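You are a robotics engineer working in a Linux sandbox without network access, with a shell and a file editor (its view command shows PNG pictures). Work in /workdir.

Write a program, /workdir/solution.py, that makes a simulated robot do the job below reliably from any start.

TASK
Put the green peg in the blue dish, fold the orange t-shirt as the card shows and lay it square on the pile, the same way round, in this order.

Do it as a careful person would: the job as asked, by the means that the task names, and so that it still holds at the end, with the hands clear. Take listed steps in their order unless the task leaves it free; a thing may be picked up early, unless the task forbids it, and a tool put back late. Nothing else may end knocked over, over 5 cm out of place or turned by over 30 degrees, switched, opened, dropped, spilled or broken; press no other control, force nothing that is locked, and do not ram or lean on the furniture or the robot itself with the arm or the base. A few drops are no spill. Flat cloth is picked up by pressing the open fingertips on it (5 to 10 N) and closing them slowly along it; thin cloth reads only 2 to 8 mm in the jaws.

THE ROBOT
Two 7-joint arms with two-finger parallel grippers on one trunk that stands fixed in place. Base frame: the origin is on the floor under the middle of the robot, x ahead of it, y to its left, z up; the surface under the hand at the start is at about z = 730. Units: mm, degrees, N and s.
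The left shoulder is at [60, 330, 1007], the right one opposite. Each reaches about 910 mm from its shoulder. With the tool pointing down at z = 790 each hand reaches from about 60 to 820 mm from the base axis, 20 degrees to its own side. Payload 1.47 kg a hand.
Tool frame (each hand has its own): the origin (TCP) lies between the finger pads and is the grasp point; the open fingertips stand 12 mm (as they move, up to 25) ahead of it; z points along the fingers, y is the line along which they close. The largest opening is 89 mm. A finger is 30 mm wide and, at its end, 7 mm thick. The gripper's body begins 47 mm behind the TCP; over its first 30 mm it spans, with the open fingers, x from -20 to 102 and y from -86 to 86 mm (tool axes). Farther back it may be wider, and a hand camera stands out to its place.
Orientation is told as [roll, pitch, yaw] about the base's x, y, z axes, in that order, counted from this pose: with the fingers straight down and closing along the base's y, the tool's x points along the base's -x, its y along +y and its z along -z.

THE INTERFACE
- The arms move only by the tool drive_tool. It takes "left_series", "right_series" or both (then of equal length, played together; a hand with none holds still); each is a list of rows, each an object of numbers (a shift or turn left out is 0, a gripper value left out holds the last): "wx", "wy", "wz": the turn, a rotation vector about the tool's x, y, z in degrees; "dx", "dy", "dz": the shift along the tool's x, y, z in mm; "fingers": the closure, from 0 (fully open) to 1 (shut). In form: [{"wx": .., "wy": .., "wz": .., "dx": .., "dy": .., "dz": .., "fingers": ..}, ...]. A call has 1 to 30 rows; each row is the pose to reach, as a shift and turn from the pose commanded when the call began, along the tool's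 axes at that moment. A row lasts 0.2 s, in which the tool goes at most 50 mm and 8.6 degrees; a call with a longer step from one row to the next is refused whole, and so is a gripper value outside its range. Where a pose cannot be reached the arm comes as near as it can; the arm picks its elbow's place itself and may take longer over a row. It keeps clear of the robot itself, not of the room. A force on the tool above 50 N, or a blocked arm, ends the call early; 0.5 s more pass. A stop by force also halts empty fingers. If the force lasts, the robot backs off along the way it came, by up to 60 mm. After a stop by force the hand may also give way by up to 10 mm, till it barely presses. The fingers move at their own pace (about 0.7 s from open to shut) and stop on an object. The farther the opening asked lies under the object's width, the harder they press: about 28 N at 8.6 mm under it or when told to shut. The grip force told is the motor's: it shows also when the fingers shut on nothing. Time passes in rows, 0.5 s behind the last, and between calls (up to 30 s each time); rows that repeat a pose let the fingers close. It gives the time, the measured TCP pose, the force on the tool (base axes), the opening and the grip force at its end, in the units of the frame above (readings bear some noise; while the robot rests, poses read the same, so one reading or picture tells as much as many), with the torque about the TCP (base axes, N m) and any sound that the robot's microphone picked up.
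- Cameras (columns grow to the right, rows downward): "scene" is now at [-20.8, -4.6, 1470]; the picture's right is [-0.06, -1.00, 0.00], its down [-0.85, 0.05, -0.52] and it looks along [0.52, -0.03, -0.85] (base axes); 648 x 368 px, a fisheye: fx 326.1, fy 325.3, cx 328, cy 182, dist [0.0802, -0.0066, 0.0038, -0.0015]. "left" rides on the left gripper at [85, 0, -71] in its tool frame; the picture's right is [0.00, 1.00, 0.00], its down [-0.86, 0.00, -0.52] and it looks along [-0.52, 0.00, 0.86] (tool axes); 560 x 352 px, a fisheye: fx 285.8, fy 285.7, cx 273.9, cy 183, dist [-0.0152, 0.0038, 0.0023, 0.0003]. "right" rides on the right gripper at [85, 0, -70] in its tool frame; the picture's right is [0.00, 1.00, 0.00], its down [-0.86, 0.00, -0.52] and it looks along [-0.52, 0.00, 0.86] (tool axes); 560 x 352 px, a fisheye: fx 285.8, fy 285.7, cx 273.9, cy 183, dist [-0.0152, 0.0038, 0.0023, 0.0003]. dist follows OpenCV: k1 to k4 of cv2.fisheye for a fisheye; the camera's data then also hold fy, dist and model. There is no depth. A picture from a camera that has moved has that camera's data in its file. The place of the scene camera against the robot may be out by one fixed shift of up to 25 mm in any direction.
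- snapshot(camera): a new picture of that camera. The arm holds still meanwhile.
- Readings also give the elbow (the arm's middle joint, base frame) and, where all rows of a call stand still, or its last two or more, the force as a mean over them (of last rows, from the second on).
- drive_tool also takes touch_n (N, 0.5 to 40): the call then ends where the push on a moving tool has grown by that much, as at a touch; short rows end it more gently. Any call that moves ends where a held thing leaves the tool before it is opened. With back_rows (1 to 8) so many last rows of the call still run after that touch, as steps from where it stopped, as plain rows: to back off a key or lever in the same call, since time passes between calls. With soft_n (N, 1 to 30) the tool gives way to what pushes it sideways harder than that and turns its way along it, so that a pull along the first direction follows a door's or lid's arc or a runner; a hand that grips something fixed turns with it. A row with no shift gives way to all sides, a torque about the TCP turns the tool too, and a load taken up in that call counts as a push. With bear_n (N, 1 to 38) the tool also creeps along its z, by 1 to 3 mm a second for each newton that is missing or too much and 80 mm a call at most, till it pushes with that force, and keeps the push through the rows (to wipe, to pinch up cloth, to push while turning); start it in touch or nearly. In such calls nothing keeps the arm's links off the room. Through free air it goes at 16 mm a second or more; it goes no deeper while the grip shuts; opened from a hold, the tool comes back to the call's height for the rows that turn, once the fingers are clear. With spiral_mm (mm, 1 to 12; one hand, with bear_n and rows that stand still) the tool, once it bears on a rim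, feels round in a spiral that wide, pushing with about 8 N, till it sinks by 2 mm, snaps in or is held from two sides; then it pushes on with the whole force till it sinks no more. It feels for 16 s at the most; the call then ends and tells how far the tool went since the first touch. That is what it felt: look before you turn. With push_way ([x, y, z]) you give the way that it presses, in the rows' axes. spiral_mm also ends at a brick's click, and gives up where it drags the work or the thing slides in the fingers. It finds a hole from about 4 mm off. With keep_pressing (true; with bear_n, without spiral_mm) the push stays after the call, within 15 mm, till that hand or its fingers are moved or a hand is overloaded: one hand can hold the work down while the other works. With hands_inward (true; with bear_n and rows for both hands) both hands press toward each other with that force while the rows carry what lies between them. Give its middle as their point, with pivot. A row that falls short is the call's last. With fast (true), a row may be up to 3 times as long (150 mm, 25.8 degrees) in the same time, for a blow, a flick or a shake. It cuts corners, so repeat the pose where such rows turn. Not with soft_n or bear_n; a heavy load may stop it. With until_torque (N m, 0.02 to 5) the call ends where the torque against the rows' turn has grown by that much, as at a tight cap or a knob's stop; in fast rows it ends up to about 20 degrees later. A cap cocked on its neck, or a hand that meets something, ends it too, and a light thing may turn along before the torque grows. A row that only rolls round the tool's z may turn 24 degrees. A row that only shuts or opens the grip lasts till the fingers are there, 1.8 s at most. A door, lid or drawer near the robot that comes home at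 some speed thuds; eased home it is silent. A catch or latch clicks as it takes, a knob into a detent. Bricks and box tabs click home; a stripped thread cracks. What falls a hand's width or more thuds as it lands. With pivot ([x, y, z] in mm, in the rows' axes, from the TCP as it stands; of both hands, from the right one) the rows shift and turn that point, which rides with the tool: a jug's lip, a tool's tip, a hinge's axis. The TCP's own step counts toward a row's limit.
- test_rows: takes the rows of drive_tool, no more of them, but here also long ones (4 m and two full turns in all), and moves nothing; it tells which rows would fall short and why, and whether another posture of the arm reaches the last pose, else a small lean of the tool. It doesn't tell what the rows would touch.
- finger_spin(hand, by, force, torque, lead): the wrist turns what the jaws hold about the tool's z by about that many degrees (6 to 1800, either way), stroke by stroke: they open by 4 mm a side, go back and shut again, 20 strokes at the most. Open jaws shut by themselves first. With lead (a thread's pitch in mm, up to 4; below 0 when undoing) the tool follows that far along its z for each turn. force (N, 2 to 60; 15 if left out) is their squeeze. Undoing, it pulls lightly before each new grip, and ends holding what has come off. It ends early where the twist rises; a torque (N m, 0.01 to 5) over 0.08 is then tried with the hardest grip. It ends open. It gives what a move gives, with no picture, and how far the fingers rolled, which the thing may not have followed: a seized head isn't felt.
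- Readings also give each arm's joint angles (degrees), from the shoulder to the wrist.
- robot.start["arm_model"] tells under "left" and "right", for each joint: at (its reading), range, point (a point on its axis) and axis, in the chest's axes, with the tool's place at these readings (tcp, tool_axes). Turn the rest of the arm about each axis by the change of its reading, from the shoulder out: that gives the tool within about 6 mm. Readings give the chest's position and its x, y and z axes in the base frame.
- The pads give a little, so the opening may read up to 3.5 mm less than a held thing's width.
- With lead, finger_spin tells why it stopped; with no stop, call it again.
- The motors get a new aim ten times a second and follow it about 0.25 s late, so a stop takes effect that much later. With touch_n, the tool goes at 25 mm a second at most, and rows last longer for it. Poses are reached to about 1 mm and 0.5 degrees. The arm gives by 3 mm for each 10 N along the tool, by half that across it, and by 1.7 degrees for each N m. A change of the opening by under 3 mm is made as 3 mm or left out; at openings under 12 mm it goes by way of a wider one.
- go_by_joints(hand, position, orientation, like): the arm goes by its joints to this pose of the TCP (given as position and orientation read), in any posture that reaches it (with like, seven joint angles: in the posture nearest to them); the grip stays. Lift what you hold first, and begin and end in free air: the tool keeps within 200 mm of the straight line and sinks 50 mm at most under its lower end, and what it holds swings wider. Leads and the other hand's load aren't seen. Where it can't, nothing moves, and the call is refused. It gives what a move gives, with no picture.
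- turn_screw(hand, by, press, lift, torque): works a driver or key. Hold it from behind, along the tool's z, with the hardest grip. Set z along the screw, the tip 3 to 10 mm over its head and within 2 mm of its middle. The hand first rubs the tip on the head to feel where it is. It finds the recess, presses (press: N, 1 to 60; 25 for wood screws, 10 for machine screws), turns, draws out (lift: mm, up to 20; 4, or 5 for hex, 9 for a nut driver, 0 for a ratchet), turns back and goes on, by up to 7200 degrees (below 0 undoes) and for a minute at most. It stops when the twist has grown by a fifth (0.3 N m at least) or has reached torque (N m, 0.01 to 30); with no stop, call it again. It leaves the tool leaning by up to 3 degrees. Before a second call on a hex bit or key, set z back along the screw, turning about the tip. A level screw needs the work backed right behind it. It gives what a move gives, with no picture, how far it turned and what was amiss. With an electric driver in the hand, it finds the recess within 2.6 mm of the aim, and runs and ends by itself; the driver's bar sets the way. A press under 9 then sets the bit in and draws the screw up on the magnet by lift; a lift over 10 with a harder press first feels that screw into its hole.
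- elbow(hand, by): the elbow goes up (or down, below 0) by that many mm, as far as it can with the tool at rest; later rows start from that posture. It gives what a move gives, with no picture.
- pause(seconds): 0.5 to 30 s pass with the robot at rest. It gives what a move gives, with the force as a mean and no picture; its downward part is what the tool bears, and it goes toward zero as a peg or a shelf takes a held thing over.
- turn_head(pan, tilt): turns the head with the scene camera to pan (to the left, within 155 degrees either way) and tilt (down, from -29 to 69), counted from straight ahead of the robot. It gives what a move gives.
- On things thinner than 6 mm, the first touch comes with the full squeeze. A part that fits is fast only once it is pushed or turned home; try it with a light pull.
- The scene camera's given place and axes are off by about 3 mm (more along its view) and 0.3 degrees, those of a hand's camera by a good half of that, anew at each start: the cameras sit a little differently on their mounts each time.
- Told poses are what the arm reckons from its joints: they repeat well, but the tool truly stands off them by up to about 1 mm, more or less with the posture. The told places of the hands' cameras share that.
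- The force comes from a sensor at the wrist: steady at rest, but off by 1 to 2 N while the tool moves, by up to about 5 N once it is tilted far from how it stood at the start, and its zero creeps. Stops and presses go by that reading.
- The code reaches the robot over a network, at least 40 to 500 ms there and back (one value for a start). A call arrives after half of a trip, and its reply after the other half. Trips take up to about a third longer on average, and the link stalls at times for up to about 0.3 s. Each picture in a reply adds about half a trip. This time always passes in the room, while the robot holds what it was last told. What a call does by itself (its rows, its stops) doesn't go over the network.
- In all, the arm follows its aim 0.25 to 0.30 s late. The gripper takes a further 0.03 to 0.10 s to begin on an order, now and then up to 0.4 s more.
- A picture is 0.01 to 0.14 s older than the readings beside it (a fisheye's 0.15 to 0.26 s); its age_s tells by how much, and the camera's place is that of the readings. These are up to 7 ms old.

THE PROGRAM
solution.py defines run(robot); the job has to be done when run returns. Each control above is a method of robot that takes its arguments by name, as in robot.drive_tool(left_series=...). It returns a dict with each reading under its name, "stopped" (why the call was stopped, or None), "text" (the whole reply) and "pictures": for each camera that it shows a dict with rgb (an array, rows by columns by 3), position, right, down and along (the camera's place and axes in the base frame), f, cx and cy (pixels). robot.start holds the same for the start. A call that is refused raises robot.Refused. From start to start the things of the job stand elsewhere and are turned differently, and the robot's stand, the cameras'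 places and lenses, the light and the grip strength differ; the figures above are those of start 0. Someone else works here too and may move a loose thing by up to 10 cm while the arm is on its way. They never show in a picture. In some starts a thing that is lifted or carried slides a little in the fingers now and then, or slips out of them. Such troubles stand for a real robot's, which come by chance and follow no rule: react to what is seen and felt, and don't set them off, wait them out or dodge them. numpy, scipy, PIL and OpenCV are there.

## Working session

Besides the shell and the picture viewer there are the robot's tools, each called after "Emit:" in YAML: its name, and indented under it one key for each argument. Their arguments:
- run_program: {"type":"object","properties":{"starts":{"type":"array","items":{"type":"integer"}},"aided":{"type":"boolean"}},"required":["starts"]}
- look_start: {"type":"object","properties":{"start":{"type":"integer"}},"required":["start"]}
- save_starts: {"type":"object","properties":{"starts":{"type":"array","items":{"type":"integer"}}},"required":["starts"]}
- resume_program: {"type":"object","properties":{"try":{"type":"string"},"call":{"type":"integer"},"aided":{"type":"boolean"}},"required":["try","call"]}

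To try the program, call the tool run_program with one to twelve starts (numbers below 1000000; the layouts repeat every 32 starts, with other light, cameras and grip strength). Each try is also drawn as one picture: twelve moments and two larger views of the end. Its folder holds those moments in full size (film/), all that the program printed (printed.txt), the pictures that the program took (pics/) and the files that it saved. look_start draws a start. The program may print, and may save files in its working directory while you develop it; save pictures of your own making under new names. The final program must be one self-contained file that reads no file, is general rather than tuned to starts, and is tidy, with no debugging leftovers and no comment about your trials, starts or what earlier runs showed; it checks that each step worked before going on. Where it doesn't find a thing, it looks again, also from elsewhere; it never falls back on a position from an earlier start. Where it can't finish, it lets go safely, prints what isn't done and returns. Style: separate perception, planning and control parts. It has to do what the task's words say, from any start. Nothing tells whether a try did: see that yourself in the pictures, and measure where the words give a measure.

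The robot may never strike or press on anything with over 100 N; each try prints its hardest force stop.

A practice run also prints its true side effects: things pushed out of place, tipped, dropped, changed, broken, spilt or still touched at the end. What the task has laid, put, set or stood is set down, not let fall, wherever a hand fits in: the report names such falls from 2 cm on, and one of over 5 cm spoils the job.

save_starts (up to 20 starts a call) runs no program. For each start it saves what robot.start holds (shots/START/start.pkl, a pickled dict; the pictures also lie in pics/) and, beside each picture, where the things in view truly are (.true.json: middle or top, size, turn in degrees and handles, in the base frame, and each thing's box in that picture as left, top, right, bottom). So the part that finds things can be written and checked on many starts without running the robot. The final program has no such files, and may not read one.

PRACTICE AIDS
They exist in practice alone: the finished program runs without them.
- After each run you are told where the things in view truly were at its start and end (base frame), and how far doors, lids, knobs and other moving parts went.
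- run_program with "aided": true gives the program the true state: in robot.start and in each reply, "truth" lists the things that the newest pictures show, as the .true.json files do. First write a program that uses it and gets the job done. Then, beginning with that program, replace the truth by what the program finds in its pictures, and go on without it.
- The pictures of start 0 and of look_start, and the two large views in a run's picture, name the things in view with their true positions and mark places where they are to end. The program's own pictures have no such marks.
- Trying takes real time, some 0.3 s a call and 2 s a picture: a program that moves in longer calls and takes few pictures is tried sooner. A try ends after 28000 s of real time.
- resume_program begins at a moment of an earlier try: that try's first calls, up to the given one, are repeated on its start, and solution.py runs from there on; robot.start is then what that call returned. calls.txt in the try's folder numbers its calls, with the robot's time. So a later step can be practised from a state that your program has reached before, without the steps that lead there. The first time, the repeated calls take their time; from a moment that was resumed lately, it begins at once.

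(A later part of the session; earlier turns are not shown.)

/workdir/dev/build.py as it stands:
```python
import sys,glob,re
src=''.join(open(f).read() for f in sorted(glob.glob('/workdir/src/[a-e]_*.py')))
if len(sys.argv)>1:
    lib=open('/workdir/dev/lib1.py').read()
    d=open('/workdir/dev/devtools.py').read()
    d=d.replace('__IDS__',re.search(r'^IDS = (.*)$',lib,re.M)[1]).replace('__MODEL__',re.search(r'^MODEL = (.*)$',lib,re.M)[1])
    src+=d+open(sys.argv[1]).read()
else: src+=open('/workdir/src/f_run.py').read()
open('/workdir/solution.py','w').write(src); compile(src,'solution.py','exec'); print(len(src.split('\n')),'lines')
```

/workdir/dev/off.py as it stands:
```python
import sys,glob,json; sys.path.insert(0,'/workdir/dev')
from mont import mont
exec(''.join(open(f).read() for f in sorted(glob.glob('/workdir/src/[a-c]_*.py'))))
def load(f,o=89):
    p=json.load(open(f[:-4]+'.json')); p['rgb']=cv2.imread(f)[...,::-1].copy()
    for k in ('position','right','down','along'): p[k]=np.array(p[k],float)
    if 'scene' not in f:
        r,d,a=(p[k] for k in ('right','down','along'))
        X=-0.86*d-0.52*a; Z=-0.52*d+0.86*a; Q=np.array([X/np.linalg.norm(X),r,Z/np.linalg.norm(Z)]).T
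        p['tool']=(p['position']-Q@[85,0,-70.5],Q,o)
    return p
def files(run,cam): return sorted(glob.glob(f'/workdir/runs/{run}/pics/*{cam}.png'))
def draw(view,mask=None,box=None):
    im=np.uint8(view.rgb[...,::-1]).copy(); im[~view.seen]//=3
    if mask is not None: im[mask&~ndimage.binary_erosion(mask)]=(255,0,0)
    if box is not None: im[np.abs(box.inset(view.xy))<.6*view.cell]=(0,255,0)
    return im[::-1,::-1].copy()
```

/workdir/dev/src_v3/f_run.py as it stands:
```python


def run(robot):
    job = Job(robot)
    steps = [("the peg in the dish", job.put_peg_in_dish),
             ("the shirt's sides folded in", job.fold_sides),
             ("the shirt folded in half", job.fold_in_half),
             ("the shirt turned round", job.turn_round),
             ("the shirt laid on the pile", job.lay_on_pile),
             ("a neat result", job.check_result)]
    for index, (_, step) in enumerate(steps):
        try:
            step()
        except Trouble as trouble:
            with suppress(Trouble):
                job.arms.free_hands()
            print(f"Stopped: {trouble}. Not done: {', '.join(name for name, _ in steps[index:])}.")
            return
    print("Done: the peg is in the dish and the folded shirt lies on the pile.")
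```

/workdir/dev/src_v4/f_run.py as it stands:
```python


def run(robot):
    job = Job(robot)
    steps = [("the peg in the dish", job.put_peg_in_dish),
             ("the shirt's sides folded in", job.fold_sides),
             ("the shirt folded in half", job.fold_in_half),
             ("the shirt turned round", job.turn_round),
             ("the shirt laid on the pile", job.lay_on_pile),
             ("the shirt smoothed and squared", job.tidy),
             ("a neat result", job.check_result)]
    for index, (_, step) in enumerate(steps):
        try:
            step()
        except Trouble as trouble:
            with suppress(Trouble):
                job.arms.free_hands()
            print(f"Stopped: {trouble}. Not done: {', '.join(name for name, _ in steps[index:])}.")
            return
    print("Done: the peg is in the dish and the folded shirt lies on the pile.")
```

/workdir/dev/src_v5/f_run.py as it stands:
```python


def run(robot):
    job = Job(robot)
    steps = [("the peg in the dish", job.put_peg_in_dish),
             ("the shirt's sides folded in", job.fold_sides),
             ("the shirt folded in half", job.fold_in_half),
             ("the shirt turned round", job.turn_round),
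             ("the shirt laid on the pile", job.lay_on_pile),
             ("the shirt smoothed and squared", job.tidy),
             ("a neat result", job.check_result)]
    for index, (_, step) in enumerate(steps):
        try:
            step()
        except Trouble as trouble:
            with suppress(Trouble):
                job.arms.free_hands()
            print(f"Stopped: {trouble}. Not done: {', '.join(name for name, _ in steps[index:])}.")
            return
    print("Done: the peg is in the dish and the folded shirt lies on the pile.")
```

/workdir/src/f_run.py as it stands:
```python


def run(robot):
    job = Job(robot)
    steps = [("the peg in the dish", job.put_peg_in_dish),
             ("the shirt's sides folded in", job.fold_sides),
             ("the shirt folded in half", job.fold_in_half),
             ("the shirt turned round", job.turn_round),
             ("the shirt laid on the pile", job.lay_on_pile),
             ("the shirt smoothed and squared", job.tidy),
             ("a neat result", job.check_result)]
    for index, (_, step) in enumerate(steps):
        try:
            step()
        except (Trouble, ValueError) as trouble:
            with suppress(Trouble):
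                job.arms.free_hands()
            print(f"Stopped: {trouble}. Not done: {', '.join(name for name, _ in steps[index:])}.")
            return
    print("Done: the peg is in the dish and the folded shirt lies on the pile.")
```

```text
truly, at the end (base frame, mm): green peg middle [677.0, 75.0, 743.0], turned 90.0 degrees; kid dish top [677.0, 75.0, 735.0], turned -90.0 degrees; orange t-shirt middle [403.0, 140.0, 783.0], its own corners (two of the hem, then the upper outer ends) [[518.0, 157.0, 778.0], [496.0, 94.0, 781.0], [442.0, 187.0, 785.0], [407.0, 81.0, 781.0]], the middle of its top edge [515.0, 124.0, 776.0], 27% lying open; teal mailer back wall middle [437.0, 455.0, 731.0], turned to -0.0 degrees (shut 90.0, open 0.0); teal mailer right back ear middle [436.0, 353.0, 731.0], turned to 0.0 degrees (shut 90.0, open 0.0); teal mailer right lid wing middle [517.0, 362.0, 731.0], turned to 0.0 degrees (shut 90.0, open 0.0); teal mailer lid middle [516.0, 455.0, 731.0], turned to -0.0 degrees (shut 90.0, open 0.0); teal mailer middle [356.0, 455.0, 731.0], turned -90.0 degrees; teal mailer right outer wall middle [356.0, 342.0, 731.0], turned to -0.0 degrees (shut 90.0, open 0.0); teal mailer right wall top middle [356.0, 309.0, 731.0], turned to -0.0 degrees (shut 90.0, open 0.0); teal mailer tuck flap middle [592.0, 455.0, 731.0], turned to -0.0 degrees (shut 90.0, open 0.0); teal mailer left back ear middle [436.0, 557.0, 731.0], turned to 0.0 degrees (shut 90.0, open 0.0); teal mailer left lid wing middle [517.0, 548.0, 731.0], turned to 0.0 degrees (shut 90.0, open 0.0); teal mailer right inner wall middle [356.0, 277.0, 731.0], turned to -0.0 degrees (shut 90.0, open 0.0); teal mailer right front ear middle [276.0, 353.0, 731.0], turned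 to -0.0 degrees (shut 90.0, open 0.0); teal mailer front wall middle [275.0, 455.0, 731.0], turned to 0.0 degrees (shut 90.0, open 0.0)
truly, parts that move: teal mailer right lid wing turns from 90 (shut) to 0 (open) degrees: 0 at the start, 0 to 0 on the way, 0 at the end; teal mailer right inner wall turns from 90 (shut) to 0 (open) degrees: -0 at the start, -0 to -0 on the way, -0 at the end; teal mailer right back ear turns from 90 (shut) to 0 (open) degrees: 0 at the start, 0 to 0 on the way, 0 at the end; teal mailer right wall top turns from 90 (shut) to 0 (open) degrees: -0 at the start, -0 to -0 on the way, -0 at the end; teal mailer right outer wall turns from 90 (shut) to 0 (open) degrees: -0 at the start, -0 to -0 on the way, -0 at the end; teal mailer tuck flap turns from 90 (shut) to 0 (open) degrees: -0 at the start, -0 to -0 on the way, -0 at the end; teal mailer lid turns from 90 (shut) to 0 (open) degrees: -0 at the start, -0 to -0 on the way, -0 at the end; teal mailer back wall turns from 90 (shut) to 0 (open) degrees: -0 at the start, -0 to -0 on the way, -0 at the end
Done: the peg is in the dish and the folded shirt lies on the pile.

start 745: the program ran to its end; ended at 414 s after 234 calls; force stops 0; side effects: none; picture: runs/030_start745/film.png
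truly, at the start (base frame, mm): green peg middle [282.0, 92.0, 738.0], turned 14.0 degrees; kid dish top [677.0, 225.0, 735.0], turned -90.0 degrees; orange t-shirt middle [486.0, -115.0, 732.0], its own corners (two of the hem, then the upper outer ends) [[254.0, -282.0, 732.0], [255.0, 51.0, 732.0], [601.0, 137.0, 733.0], [601.0, -368.0, 733.0]], the middle of its top edge [689.0, -115.0, 732.0], 100% lying open; folded t-shirt middle [469.0, 299.0, 761.0], turned -94.0 degrees; folded t-shirt middle [467.0, 288.0, 740.0], turned -96.0 degrees; blue dish middle [677.0, 225.0, 744.0], turned -90.0 degrees; teal mailer right inner wall middle [356.0, 427.0, 731.0], turned to -0.0 degrees (shut 90.0, open 0.0); teal mailer right wall top middle [356.0, 459.0, 731.0], turned to -0.0 degrees (shut 90.0, open 0.0); folding card middle [803.0, -197.0, 845.0], turned -92.0 degrees; teal mailer right outer wall middle [356.0, 492.0, 731.0], turned to -0.0 degrees (shut 90.0, open 0.0); teal mailer right back ear middle [436.0, 502.0, 731.0], turned to 0.0 degrees (shut 90.0, open 0.0)
truly, at the end (base frame, mm): green peg middle [675.0, 225.0, 743.0], turned 91.0 degrees; kid dish top [677.0, 225.0, 735.0], turned -90.0 degrees; orange t-shirt middle [453.0, 298.0, 783.0], its own corners (two of the hem, then the upper outer ends) [[557.0, 322.0, 780.0], [557.0, 246.0, 779.0], [496.0, 346.0, 785.0], [490.0, 256.0, 781.0]], the middle of its top edge [565.0, 285.0, 776.0], 26% lying open; teal mailer lid middle [517.0, 605.0, 731.0], turned to -0.0 degrees (shut 90.0, open 0.0); teal mailer back wall middle [437.0, 605.0, 731.0], turned to -0.0 degrees (shut 90.0, open 0.0); teal mailer right lid wing middle [517.0, 511.0, 731.0], turned to 0.0 degrees (shut 90.0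, open 0.0); teal mailer right back ear middle [436.0, 502.0, 731.0], turned to 0.0 degrees (shut 90.0, open 0.0); teal mailer tuck flap middle [592.0, 605.0, 731.0], turned to -0.0 degrees (shut 90.0, open 0.0); teal mailer middle [356.0, 605.0, 731.0], turned -90.0 degrees; teal mailer left lid wing middle [517.0, 698.0, 731.0], turned to 0.0 degrees (shut 90.0, open 0.0); teal mailer right outer wall middle [356.0, 492.0, 731.0], turned to -0.0 degrees (shut 90.0, open 0.0); teal mailer left back ear middle [436.0, 707.0, 731.0], turned to 0.0 degrees (shut 90.0, open 0.0); teal mailer right wall top middle [356.0, 459.0, 731.0], turned to -0.0 degrees (shut 90.0, open 0.0); teal mailer right inner wall middle [356.0, 427.0, 731.0], turned to -0.0 degrees (shut 90.0, open 0.0); teal mailer front wall middle [275.0, 605.0, 731.0], turned to 0.0 degrees (shut 90.0, open 0.0); teal mailer right front ear middle [277.0, 503.0, 731.0], turned to -0.0 degrees (shut 90.0, open 0.0)
truly, parts that move: teal mailer right inner wall turns from 90 (shut) to 0 (open) degrees: -0 at the start, -0 to -0 on the way, -0 at the end; teal mailer right wall top turns from 90 (shut) to 0 (open) degrees: -0 at the start, -0 to -0 on the way, -0 at the end; teal mailer right outer wall turns from 90 (shut) to 0 (open) degrees: -0 at the start, -0 to -0 on the way, -0 at the end; teal mailer right back ear turns from 90 (shut) to 0 (open) degrees: 0 at the start, 0 to 0 on the way, 0 at the end; teal mailer right lid wing turns from 90 (shut) to 0 (open) degrees: 0 at the start, 0 to 0 on the way, 0 at the end; teal mailer right front ear turns from 90 (shut) to 0 (open) degrees: -0 at the start, -0 to -0 on the way, -0 at the end; teal mailer back wall turns from 90 (shut) to 0 (open)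 degrees: -0 at the start, -0 to -0 on the way, -0 at the end; teal mailer lid turns from 90 (shut) to 0 (open) degrees: -0 at the start, -0 to -0 on the way, -0 at the end
Done: the peg is in the dish and the folded shirt lies on the pile.

start 780: the program ran to its end; ended at 448 s after 225 calls; force stops 0; side effects: none; picture: runs/030_start780/film.png
truly, at the start (base frame, mm): green peg middle [281.0, 38.0, 738.0], turned 15.0 degrees; kid dish top [677.0, 175.0, 735.0], turned -90.0 degrees; orange t-shirt middle [486.0, -165.0, 732.0], its own corners (two of the hem, then the upper outer ends) [[254.0, -332.0, 732.0], [255.0, 1.0, 732.0], [601.0, 87.0, 733.0], [601.0, -418.0, 733.0]], the middle of its top edge [689.0, -165.0, 732.0], 100% lying open; folded t-shirt middle [447.0, 209.0, 761.0], turned -84.0 degrees; folded t-shirt middle [449.0, 204.0, 740.0], turned -87.0 degrees; teal mailer right inner wall middle [356.0, 377.0, 731.0], turned to -0.0 degrees (shut 90.0, open 0.0); blue dish middle [677.0, 175.0, 744.0], turned -90.0 degrees; teal mailer right wall top middle [356.0, 409.0, 731.0], turned to -0.0 degrees (shut 90.0, open 0.0); teal mailer right outer wall middle [356.0, 442.0, 731.0], turned to -0.0 degrees (shut 90.0, open 0.0); teal mailer right back ear middle [436.0, 452.0, 731.0], turned to 0.0 degrees (shut 90.0, open 0.0); teal mailer right lid wing middle [517.0, 461.0, 731.0], turned to 0.0 degrees (shut 90.0, open 0.0)
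truly, at the end (base frame, mm): green peg middle [679.0, 175.0, 743.0], turned 89.0 degrees; kid dish top [677.0, 175.0, 735.0], turned -90.0 degrees; orange t-shirt middle [433.0, 207.0, 782.0], its own corners (two of the hem, then the upper outer ends) [[529.0, 259.0, 781.0], [544.0, 188.0, 778.0], [452.0, 276.0, 788.0], [464.0, 166.0, 781.0]], the middle of its top edge [546.0, 214.0, 776.0], 27% lying open; teal mailer right back ear middle [436.0, 452.0, 731.0], turned to 0.0 degrees (shut 90.0, open 0.0); teal mailer right outer wall middle [356.0, 442.0, 731.0], turned to -0.0 degrees (shut 90.0, open 0.0); teal mailer back wall middle [437.0, 555.0, 731.0], turned to -0.0 degrees (shut 90.0, open 0.0); teal mailer right wall top middle [356.0, 409.0, 731.0], turned to -0.0 degrees (shut 90.0, open 0.0); teal mailer right lid wing middle [517.0, 461.0, 731.0], turned to 0.0 degrees (shut 90.0, open 0.0); teal mailer middle [356.0, 555.0, 731.0], turned -90.0 degrees; teal mailer right inner wall middle [356.0, 377.0, 731.0], turned to -0.0 degrees (shut 90.0, open 0.0); teal mailer lid middle [517.0, 555.0, 731.0], turned to -0.0 degrees (shut 90.0, open 0.0); teal mailer right front ear middle [277.0, 453.0, 731.0], turned to -0.0 degrees (shut 90.0, open 0.0); teal mailer front wall middle [275.0, 555.0, 731.0], turned to 0.0 degrees (shut 90.0, open 0.0); teal mailer left back ear middle [436.0, 657.0, 731.0], turned to 0.0 degrees (shut 90.0, open 0.0); teal mailer tuck flap middle [592.0, 555.0, 731.0], turned to -0.0 degrees (shut 90.0, open 0.0); teal mailer left lid wing middle [517.0, 648.0, 731.0], turned to 0.0 degrees (shut 90.0, open 0.0)
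truly, parts that move: teal mailer right inner wall turns from 90 (shut) to 0 (open) degrees: -0 at the start, -0 to -0 on the way, -0 at the end; teal mailer right wall top turns from 90 (shut) to 0 (open) degrees: -0 at the start, -0 to -0 on the way, -0 at the end; teal mailer right outer wall turns from 90 (shut) to 0 (open) degrees: -0 at the start, -0 to -0 on the way, -0 at the end; teal mailer right back ear turns from 90 (shut) to 0 (open) degrees: 0 at the start, 0 to 0 on the way, 0 at the end; teal mailer right lid wing turns from 90 (shut) to 0 (open) degrees: 0 at the start, 0 to 0 on the way, 0 at the end; teal mailer right front ear turns from 90 (shut) to 0 (open) degrees: -0 at the start, -0 to -0 on the way, -0 at the end; teal mailer back wall turns from 90 (shut) to 0 (open) degrees: -0 at the start, -0 to -0 on the way, -0 at the end; teal mailer lid turns from 90 (shut) to 0 (open) degrees: -0 at the start, -0 to -0 on the way, -0 at the end
Done: the peg is in the dish and the folded shirt lies on the pile.

start 813: the program ran to its end; ended at 417 s after 231 calls; force stops 0; side effects: none; picture: runs/030_start813/film.png
truly, at the start (base frame, mm): green peg middle [421.0, -6.0, 738.0], turned -26.0 degrees; kid dish top [677.0, 125.0, 735.0], turned -90.0 degrees; orange t-shirt middle [486.0, -215.0, 732.0], its own corners (two of the hem, then the upper outer ends) [[254.0, -382.0, 732.0], [255.0, -49.0, 732.0], [601.0, 37.0, 733.0], [601.0, -468.0, 733.0]], the middle of its top edge [689.0, -215.0, 732.0], 100% lying open; folding card middle [806.0, -302.0, 845.0], turned -89.0 degrees; folded t-shirt middle [449.0, 189.0, 761.0], turned -62.0 degrees; folded t-shirt middle [452.0, 177.0, 740.0], turned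 -65.0 degrees; teal mailer right inner wall middle [356.0, 327.0, 731.0], turned to -0.0 degrees (shut 90.0, open 0.0); blue dish middle [677.0, 125.0, 744.0], turned -90.0 degrees; teal mailer right wall top middle [356.0, 359.0, 731.0], turned to -0.0 degrees (shut 90.0, open 0.0)
truly, at the end (base frame, mm): green peg middle [677.0, 125.0, 743.0], turned 91.0 degrees; kid dish top [677.0, 125.0, 735.0], turned -90.0 degrees; orange t-shirt middle [444.0, 187.0, 783.0], its own corners (two of the hem, then the upper outer ends) [[509.0, 280.0, 779.0], [558.0, 188.0, 780.0], [456.0, 255.0, 786.0], [498.0, 169.0, 784.0]], the middle of its top edge [544.0, 243.0, 773.0], 28% lying open; teal mailer right front ear middle [277.0, 403.0, 731.0], turned to -0.0 degrees (shut 90.0, open 0.0); teal mailer right outer wall middle [356.0, 392.0, 731.0], turned to -0.0 degrees (shut 90.0, open 0.0); teal mailer right wall top middle [356.0, 359.0, 731.0], turned to -0.0 degrees (shut 90.0, open 0.0); teal mailer middle [356.0, 505.0, 731.0], turned -90.0 degrees; teal mailer front wall middle [275.0, 505.0, 731.0], turned to 0.0 degrees (shut 90.0, open 0.0); teal mailer right inner wall middle [356.0, 327.0, 731.0], turned to -0.0 degrees (shut 90.0, open 0.0); teal mailer right back ear middle [436.0, 402.0, 731.0], turned to 0.0 degrees (shut 90.0, open 0.0); teal mailer back wall middle [437.0, 505.0, 731.0], turned to -0.0 degrees (shut 90.0, open 0.0); teal mailer right lid wing middle [517.0, 411.0, 731.0], turned to 0.0 degrees (shut 90.0, open 0.0); teal mailer left outer wall middle [356.0, 618.0, 731.0], turned to -0.0 degrees (shut 90.0, open 0.0); teal mailer lid middle [517.0, 505.0, 731.0], turned to -0.0 degrees (shut 90.0, open 0.0); folded t-shirt middle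 [449.0, 189.0, 761.0], turned -62.0 degrees; teal mailer left inner wall middle [356.0, 683.0, 731.0], turned to -0.0 degrees (shut 90.0, open 0.0)
truly, parts that move: teal mailer right inner wall turns from 90 (shut) to 0 (open) degrees: -0 at the start, -0 to -0 on the way, -0 at the end; teal mailer right wall top turns from 90 (shut) to 0 (open) degrees: -0 at the start, -0 to -0 on the way, -0 at the end; teal mailer right back ear turns from 90 (shut) to 0 (open) degrees: 0 at the start, 0 to 0 on the way, 0 at the end; teal mailer right outer wall turns from 90 (shut) to 0 (open) degrees: -0 at the start, -0 to -0 on the way, -0 at the end; teal mailer right lid wing turns from 90 (shut) to 0 (open) degrees: 0 at the start, 0 to 0 on the way, 0 at the end; teal mailer right front ear turns from 90 (shut) to 0 (open) degrees: -0 at the start, -0 to -0 on the way, -0 at the end; teal mailer back wall turns from 90 (shut) to 0 (open) degrees: -0 at the start, -0 to -0 on the way, -0 at the end; teal mailer lid turns from 90 (shut) to 0 (open) degrees: -0 at the start, -0 to -0 on the way, -0 at the end
Done: the peg is in the dish and the folded shirt lies on the pile.

start 846: the program ran to its end; ended at 414 s after 222 calls; force stops 0; side effects: none; picture: runs/030_start846/film.png
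truly, at the start (base frame, mm): green peg middle [424.0, 9.0, 738.0], turned -29.0 degrees; kid dish top [727.0, 125.0, 735.0], turned -90.0 degrees; orange t-shirt middle [536.0, -215.0, 732.0], its own corners (two of the hem, then the upper outer ends) [[304.0, -382.0, 732.0], [305.0, -49.0, 732.0], [651.0, 37.0, 733.0], [651.0, -468.0, 733.0]], the middle of its top edge [739.0, -215.0, 732.0], 100% lying open; folded t-shirt middle [454.0, 187.0, 761.0], turned -98.0 degrees; folded t-shirt middle [451.0, 173.0, 740.0], turned -100.0 degrees; teal mailer right inner wall middle [406.0, 327.0, 731.0], turned to -0.0 degrees (shut 90.0, open 0.0); teal mailer right wall top middle [406.0, 359.0, 731.0], turned to -0.0 degrees (shut 90.0, open 0.0); teal mailer right outer wall middle [406.0, 392.0, 731.0], turned to -0.0 degrees (shut 90.0, open 0.0); blue dish middle [727.0, 125.0, 744.0], turned -90.0 degrees; teal mailer right back ear middle [486.0, 402.0, 731.0], turned to 0.0 degrees (shut 90.0, open 0.0); teal mailer right front ear middle [327.0, 403.0, 731.0], turned to -0.0 degrees (shut 90.0, open 0.0); teal mailer right lid wing middle [567.0, 411.0, 731.0], turned to 0.0 degrees (shut 90.0, open 0.0); folding card middle [857.0, -278.0, 845.0], turned -87.0 degrees
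truly, at the end (base frame, mm): green peg middle [728.0, 124.0, 743.0], turned -89.0 degrees; kid dish top [727.0, 125.0, 735.0], turned -90.0 degrees; orange t-shirt middle [449.0, 186.0, 783.0], its own corners (two of the hem, then the upper outer ends) [[569.0, 242.0, 784.0], [546.0, 140.0, 779.0], [492.0, 231.0, 784.0], [473.0, 136.0, 781.0]], the middle of its top edge [558.0, 160.0, 775.0], 27% lying open; teal mailer right back ear middle [486.0, 402.0, 731.0], turned to 0.0 degrees (shut 90.0, open 0.0); teal mailer back wall middle [487.0, 505.0, 731.0], turned to -0.0 degrees (shut 90.0, open 0.0); teal mailer right lid wing middle [567.0, 411.0, 731.0], turned to 0.0 degrees (shut 90.0, open 0.0); teal mailer middle [406.0, 505.0, 731.0], turned -90.0 degrees; teal mailer lid middle [567.0, 505.0, 731.0], turned to -0.0 degrees (shut 90.0, open 0.0); teal mailer right outer wall middle [406.0, 392.0, 731.0], turned to -0.0 degrees (shut 90.0, open 0.0); teal mailer right wall top middle [406.0, 359.0, 731.0], turned to -0.0 degrees (shut 90.0, open 0.0); teal mailer right inner wall middle [406.0, 327.0, 731.0], turned to -0.0 degrees (shut 90.0, open 0.0); teal mailer left back ear middle [486.0, 607.0, 731.0], turned to 0.0 degrees (shut 90.0, open 0.0); teal mailer tuck flap middle [642.0, 505.0, 731.0], turned to -0.0 degrees (shut 90.0, open 0.0); teal mailer right front ear middle [327.0, 403.0, 731.0], turned to -0.0 degrees (shut 90.0, open 0.0); teal mailer left lid wing middle [567.0, 598.0, 731.0], turned to 0.0 degrees (shut 90.0, open 0.0); teal mailer front wall middle [325.0, 505.0, 731.0], turned to 0.0 degrees (shut 90.0, open 0.0)
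truly, parts that move: teal mailer right inner wall turns from 90 (shut) to 0 (open) degrees: -0 at the start, -0 to -0 on the way, -0 at the end; teal mailer right wall top turns from 90 (shut) to 0 (open) degrees: -0 at the start, -0 to -0 on the way, -0 at the end; teal mailer right outer wall turns from 90 (shut) to 0 (open) degrees: -0 at the start, -0 to -0 on the way, -0 at the end; teal mailer right back ear turns from 90 (shut) to 0 (open) degrees: 0 at the start, 0 to 0 on the way, 0 at the end; teal mailer right front ear turns from 90 (shut) to 0 (open) degrees: -0 at the start, -0 to -0 on the way, -0 at the end; teal mailer right lid wing turns from 90 (shut) to 0 (open) degrees: 0 at the start, 0 to 0 on the way, 0 at the end; teal mailer back wall turns from 90 (shut) to 0 (open) degrees: -0 at the start, -0 to -0 on the way, -0 at the end; teal mailer lid turns from 90 (shut) to 0 (open) degrees: -0 at the start, -0 to -0 on the way, -0 at the end
Done: the peg is in the dish and the folded shirt lies on the pile.

start 882: the program ran to its end; ended at 469 s after 248 calls; force stops 0; side effects: none; picture: runs/030_start882/film.png
truly, at the start (base frame, mm): green peg middle [376.0, 121.0, 738.0], turned 16.0 degrees; kid dish top [727.0, 225.0, 735.0], turned -90.0 degrees; orange t-shirt middle [536.0, -115.0, 732.0], its own corners (two of the hem, then the upper outer ends) [[304.0, -282.0, 732.0], [305.0, 51.0, 732.0], [651.0, 137.0, 733.0], [651.0, -368.0, 733.0]], the middle of its top edge [739.0, -115.0, 732.0], 100% lying open; folded t-shirt middle [501.0, 297.0, 761.0], turned -74.0 degrees; folded t-shirt middle [503.0, 294.0, 740.0], turned -76.0 degrees; teal mailer right inner wall middle [406.0, 427.0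, 731.0], turned to -0.0 degrees (shut 90.0, open 0.0); blue dish middle [727.0, 225.0, 744.0], turned -90.0 degrees; teal mailer right wall top middle [406.0, 459.0, 731.0], turned to -0.0 degrees (shut 90.0, open 0.0); teal mailer right outer wall middle [406.0, 492.0, 731.0], turned to -0.0 degrees (shut 90.0, open 0.0)
truly, at the end (base frame, mm): green peg middle [729.0, 225.0, 743.0], turned 89.0 degrees; kid dish top [727.0, 225.0, 735.0], turned -90.0 degrees; orange t-shirt middle [492.0, 294.0, 783.0], its own corners (two of the hem, then the upper outer ends) [[574.0, 399.0, 790.0], [610.0, 290.0, 779.0], [501.0, 363.0, 785.0], [532.0, 257.0, 782.0]], the middle of its top edge [601.0, 316.0, 783.0], 28% lying open; teal mailer middle [406.0, 605.0, 731.0], turned -90.0 degrees; teal mailer right outer wall middle [406.0, 492.0, 731.0], turned to -0.0 degrees (shut 90.0, open 0.0); teal mailer right back ear middle [486.0, 502.0, 731.0], turned to 0.0 degrees (shut 90.0, open 0.0); teal mailer back wall middle [487.0, 605.0, 731.0], turned to -0.0 degrees (shut 90.0, open 0.0); teal mailer right wall top middle [406.0, 459.0, 731.0], turned to -0.0 degrees (shut 90.0, open 0.0); teal mailer right front ear middle [327.0, 503.0, 731.0], turned to -0.0 degrees (shut 90.0, open 0.0); teal mailer front wall middle [325.0, 605.0, 731.0], turned to 0.0 degrees (shut 90.0, open 0.0); teal mailer right inner wall middle [406.0, 427.0, 731.0], turned to -0.0 degrees (shut 90.0, open 0.0); teal mailer right lid wing middle [567.0, 511.0, 731.0], turned to 0.0 degrees (shut 90.0, open 0.0); teal mailer lid middle [567.0, 605.0, 731.0], turned to -0.0 degrees (shut 90.0, open 0.0); teal mailer left outer wall middle [406.0, 718.0, 731.0], turned to -0.0 degrees (shut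 90.0, open 0.0); teal mailer left back ear middle [486.0, 707.0, 731.0], turned to 0.0 degrees (shut 90.0, open 0.0); teal mailer left wall top middle [406.0, 751.0, 731.0], turned to -0.0 degrees (shut 90.0, open 0.0)
truly, parts that move: teal mailer right inner wall turns from 90 (shut) to 0 (open) degrees: -0 at the start, -0 to -0 on the way, -0 at the end; teal mailer right wall top turns from 90 (shut) to 0 (open) degrees: -0 at the start, -0 to -0 on the way, -0 at the end; teal mailer right outer wall turns from 90 (shut) to 0 (open) degrees: -0 at the start, -0 to -0 on the way, -0 at the end; teal mailer right back ear turns from 90 (shut) to 0 (open) degrees: 0 at the start, 0 to 0 on the way, 0 at the end; teal mailer right lid wing turns from 90 (shut) to 0 (open) degrees: 0 at the start, 0 to 0 on the way, 0 at the end; teal mailer right front ear turns from 90 (shut) to 0 (open) degrees: -0 at the start, -0 to -0 on the way, -0 at the end; teal mailer back wall turns from 90 (shut) to 0 (open) degrees: -0 at the start, -0 to -0 on the way, -0 at the end; teal mailer lid turns from 90 (shut) to 0 (open) degrees: -0 at the start, -0 to -0 on the way, -0 at the end
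Done: the peg is in the dish and the folded shirt lies on the pile.

start 915: the program ran to its end; ended at 398 s after 225 calls; force stops 0; side effects: none; picture: runs/030_start915/film.png
truly, at the start (base frame, mm): green peg middle [357.0, 73.0, 738.0], turned 27.0 degrees; kid dish top [677.0, 175.0, 735.0], turned -90.0 degrees; orange t-shirt middle [486.0, -165.0, 732.0], its own corners (two of the hem, then the upper outer ends) [[254.0, -332.0, 732.0], [255.0, 1.0, 732.0], [601.0, 87.0, 733.0], [601.0, -418.0, 733.0]], the middle of its top edge [689.0, -165.0, 732.0], 100% lying open; folded t-shirt middle [416.0, 244.0, 761.0], turned -92.0 degrees; folded t-shirt middle [414.0, 234.0, 740.0], turned -94.0 degrees; teal mailer right inner wall middle [356.0, 377.0, 731.0], turned to -0.0 degrees (shut 90.0, open 0.0); teal mailer right wall top middle [356.0, 409.0, 731.0], turned to -0.0 degrees (shut 90.0, open 0.0); blue dish middle [677.0, 175.0, 744.0], turned -90.0 degrees; teal mailer right back ear middle [436.0, 452.0, 731.0], turned to 0.0 degrees (shut 90.0, open 0.0); teal mailer right outer wall middle [356.0, 442.0, 731.0], turned to -0.0 degrees (shut 90.0, open 0.0); teal mailer right lid wing middle [517.0, 461.0, 731.0], turned to 0.0 degrees (shut 90.0, open 0.0); folding card middle [800.0, -220.0, 845.0], turned -89.0 degrees; teal mailer right front ear middle [277.0, 453.0, 731.0], turned to -0.0 degrees (shut 90.0, open 0.0); felt pen middle [761.0, 321.0, 737.0], turned 86.0 degrees; teal mailer back wall middle [437.0, 555.0, 731.0], turned to -0.0 degrees (shut 90.0, open 0.0); teal mailer lid middle [517.0, 555.0, 731.0], turned to -0.0 degrees (shut 90.0, open 0.0)
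truly, at the end (base frame, mm): green peg middle [679.0, 176.0, 743.0], turned 90.0 degrees; kid dish top [677.0, 175.0, 735.0], turned -90.0 degrees; orange t-shirt middle [406.0, 241.0, 782.0], its own corners (two of the hem, then the upper outer ends) [[518.0, 284.0, 779.0], [515.0, 208.0, 783.0], [432.0, 308.0, 785.0], [419.0, 183.0, 781.0]], the middle of its top edge [519.0, 236.0, 778.0], 26% lying open; teal mailer back wall middle [437.0, 555.0, 731.0], turned to -0.0 degrees (shut 90.0, open 0.0); teal mailer right back ear middle [436.0, 452.0, 731.0], turned to 0.0 degrees (shut 90.0, open 0.0); teal mailer middle [356.0, 555.0, 731.0], turned -90.0 degrees; teal mailer right outer wall middle [356.0, 442.0, 731.0], turned to -0.0 degrees (shut 90.0, open 0.0); teal mailer right lid wing middle [517.0, 461.0, 731.0], turned to 0.0 degrees (shut 90.0, open 0.0); teal mailer lid middle [517.0, 555.0, 731.0], turned to -0.0 degrees (shut 90.0, open 0.0); teal mailer right wall top middle [356.0, 409.0, 731.0], turned to -0.0 degrees (shut 90.0, open 0.0); teal mailer right inner wall middle [356.0, 377.0, 731.0], turned to -0.0 degrees (shut 90.0, open 0.0); teal mailer left back ear middle [436.0, 657.0, 731.0], turned to 0.0 degrees (shut 90.0, open 0.0); teal mailer front wall middle [275.0, 555.0, 731.0], turned to 0.0 degrees (shut 90.0, open 0.0); teal mailer right front ear middle [277.0, 453.0, 731.0], turned to -0.0 degrees (shut 90.0, open 0.0); teal mailer left lid wing middle [517.0, 648.0, 731.0], turned to 0.0 degrees (shut 90.0, open 0.0); teal mailer left outer wall middle [356.0, 668.0, 731.0], turned to -0.0 degrees (shut 90.0, open 0.0)
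truly, parts that move: teal mailer right inner wall turns from 90 (shut) to 0 (open) degrees: -0 at the start, -0 to -0 on the way, -0 at the end; teal mailer right wall top turns from 90 (shut) to 0 (open) degrees: -0 at the start, -0 to -0 on the way, -0 at the end; teal mailer right back ear turns from 90 (shut) to 0 (open) degrees: 0 at the start, 0 to 0 on the way, 0 at the end; teal mailer right outer wall turns from 90 (shut) to 0 (open) degrees: -0 at the start, -0 to -0 on the way, -0 at the end; teal mailer right lid wing turns from 90 (shut) to 0 (open) degrees: 0 at the start, 0 to 0 on the way, 0 at the end; teal mailer right front ear turns from 90 (shut) to 0 (open) degrees: -0 at the start, -0 to -0 on the way, -0 at the end; teal mailer back wall turns from 90 (shut) to 0 (open) degrees: -0 at the start, -0 to -0 on the way, -0 at the end; teal mailer lid turns from 90 (shut) to 0 (open) degrees: -0 at the start, -0 to -0 on the way, -0 at the end
Done: the peg is in the dish and the folded shirt lies on the pile.
```

```bash
cd /workdir && python3 dev/g.py 030
```

```text
030_start548  near  -5 far  +3 left  +7 right  +6 size 231x182 span189 wn176 wf188 off[-0.  5.] da+2.8 out4 pk['218x185', '219x184']
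030_start576  near  +8 far  +4 left  +0 right  -7 size 225x189 span196 wn181 wf197 off[ 5. -6.] da+1.3 out5 pk['218x181', '219x180']
030_start611  near  -0 far  +2 left  -3 right  -1 size 230x179 span184 wn176 wf183 off[-1. -2.] da+2.4 out3 pk['220x177', '217x177']
030_start645  near  +5 far  +3 left  -8 right  -7 size 225x182 span186 wn177 wf186 off[ 4. -8.] da+1.1 out2 pk['219x181', '218x180']
030_start678  near  -7 far  -4 left  -1 right  -2 size 229x182 span187 wn177 wf187 off[-6. -3.] da+2.2 out3 pk['222x181', '220x179']
030_start711  near  +6 far  +5 left -10 right  -1 size 228x176 span180 wn177 wf176 off[ 5. -5.] da+0.5 out2 pk['216x181', '214x183']
030_start745  near  -5 far  -5 left  -4 right  -1 size 229x179 span186 wn173 wf185 off[-5. -3.] da+0.4 out4 pk['220x181', '219x179']
030_start780  near  -1 far  +1 left  -4 right  -3 size 227x181 span187 wn181 wf180 off[-0. -1.] da+1.6 out3 pk['222x182', '220x181']
030_start813  near  +3 far  +6 left  +0 right  +1 size 232x183 span189 wn177 wf190 off[4. 1.] da-0.6 out3 pk['218x179', '220x177']
030_start846  near  +7 far  +6 left  +0 right  +1 size 227x182 span188 wn177 wf187 off[ 6. -0.] da+0.6 out4 pk['222x182', '219x182']
030_start882  near  +4 far  +7 left  +8 right  -3 size 230x189 span197 wn181 wf198 off[2. 2.] da+4.3 out5 pk['223x183', '222x183']
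030_start915  near  +5 far  +4 left -11 right  -5 size 228x176 span182 wn178 wf173 off[ 5. -6.] da+0.2 out5 pk['225x181', '222x180']
```

View /workdir/dev/m1.png

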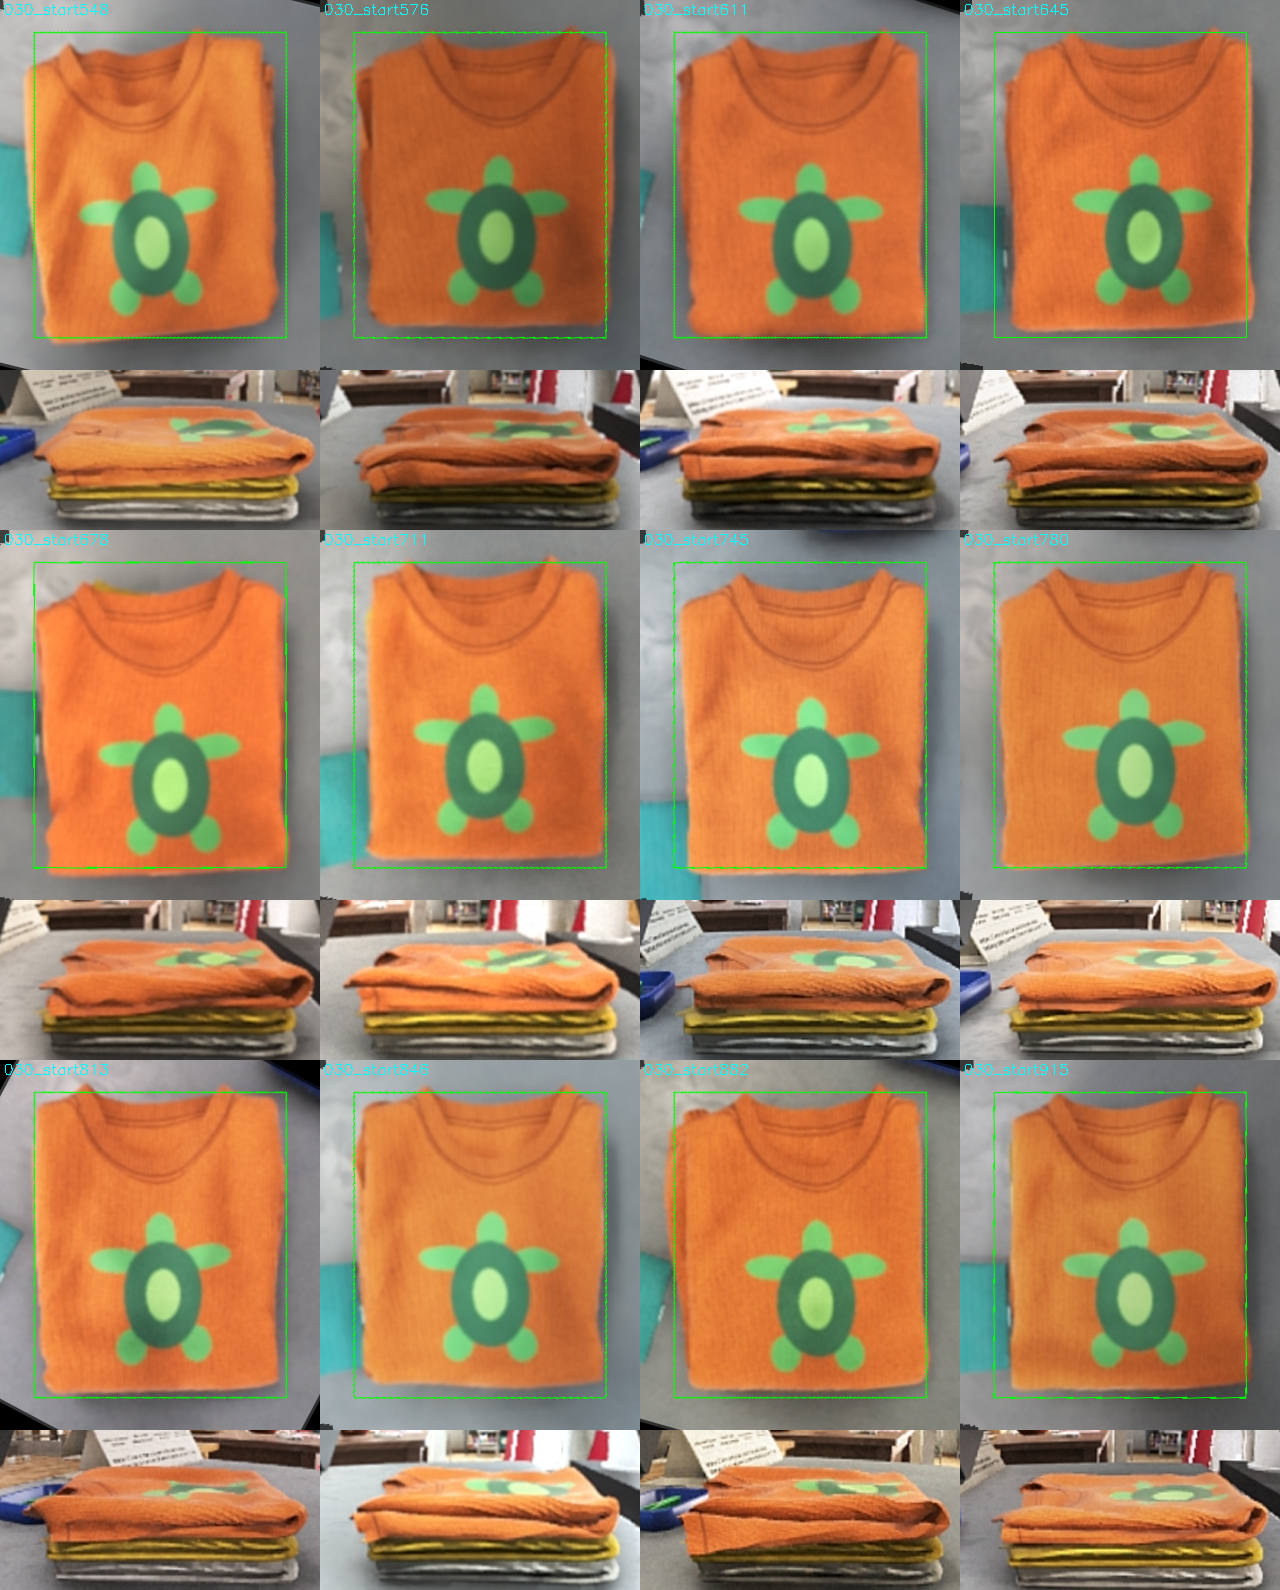

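```bash
cd /workdir && cp -r src dev/src_v6 && python3 dev/build.py && python3 - <<'E'
import ast,re,collections
s=open('/workdir/solution.py').read(); t=ast.parse(s)
used=collections.Counter()
for n in ast.walk(t):
    if isinstance(n,ast.Name) and isinstance(n.ctx,ast.Load): used[n.id]+=1
    if isinstance(n,ast.Attribute) and isinstance(n.ctx,ast.Load): used[n.attr]+=1
for n in ast.walk(t):
    if isinstance(n,(ast.FunctionDef,ast.ClassDef)) and not used[n.name] and not n.name.startswith('__'): print('unused def',n.name)
    if isinstance(n,ast.Attribute) and isinstance(n.ctx,ast.Store) and not used[n.attr]: print('unused attr',n.attr)
    if isinstance(n,(ast.Import,ast.ImportFrom)):
        for a in n.names:
            if not used[a.asname or a.name]: print('unused import',a.name)
    if isinstance(n,ast.FunctionDef):
        loads={m.id for m in ast.walk(n) if isinstance(m,ast.Name) and isinstance(m.ctx,ast.Load)}
        for m in ast.walk(n):
            if isinstance(m,ast.Name) and isinstance(m.ctx,ast.Store) and m.id not in loads and m.id!='_': print('unused local',n.name,m.id)
        for a in n.args.args:
            if a.arg not in loads and a.arg!='self': print('unused arg',n.name,a.arg)
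for n in t.body:
    if isinstance(n,ast.Assign):
        for m in ast.walk(n.targets[0]):
            if isinstance(m,ast.Name) and not used[m.id]: print('unused const',m.id)
print('long',[i+1 for i,l in enumerate(s.split('\n')) if len(l)>120])
print(re.findall(r'.*(?:open\(|print\(|log\(|truth|#).*',s))
E
python3 - <<'E'
import cv2,glob,json,numpy as np
ims=[]
for f in sorted(glob.glob('/workdir/runs/030*/pics/*left.png')):
    p=json.load(open(f[:-4]+'.json'))['position']
    if 865<p[2]<880 and p[0]>600:
        im=cv2.imread(f)[115:330,235:315].copy(); cv2.putText(im,f.split('/')[3][9:],(1,10),0,.35,(255,255,0),1); ims.append(im)
cv2.imwrite('/workdir/dev/m2.png',np.hstack(ims))
E
```

```text
1056 lines
unused def run
long []
['TIP_AHEAD = 25.0  # from the TCP to the ends of the shut fingers', '# ---------------------------------------------------------------- perception', '# ------------------------------------------------------------------ planning', "PINCH_MARGIN = 5.0  # how far outside the cloth's edge the scooping finger lands", "HAND_SPREAD = 64.0  # from the shirt's middle line to each of two hands that hold one edge", "BEHIND_PILE = 28.0  # from the pile's far edge to the shirt that hangs behind it", 'SHARED_AHEAD, SHARED_RIGHT = 490.0, 215.0  # both hands reach a packet this far ahead and at most this far right', '# ------------------------------------------------------------------- control', '# ----------------------------------------------------------------------- job', '    # Looking', '    # The peg', '    # The shirt', '            print(f"Stopped: {trouble}. Not done: {\', \'.join(name for name, _ in steps[index:])}.")', '    print("Done: the peg is in the dish and the folded shirt lies on the pile.")']
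```

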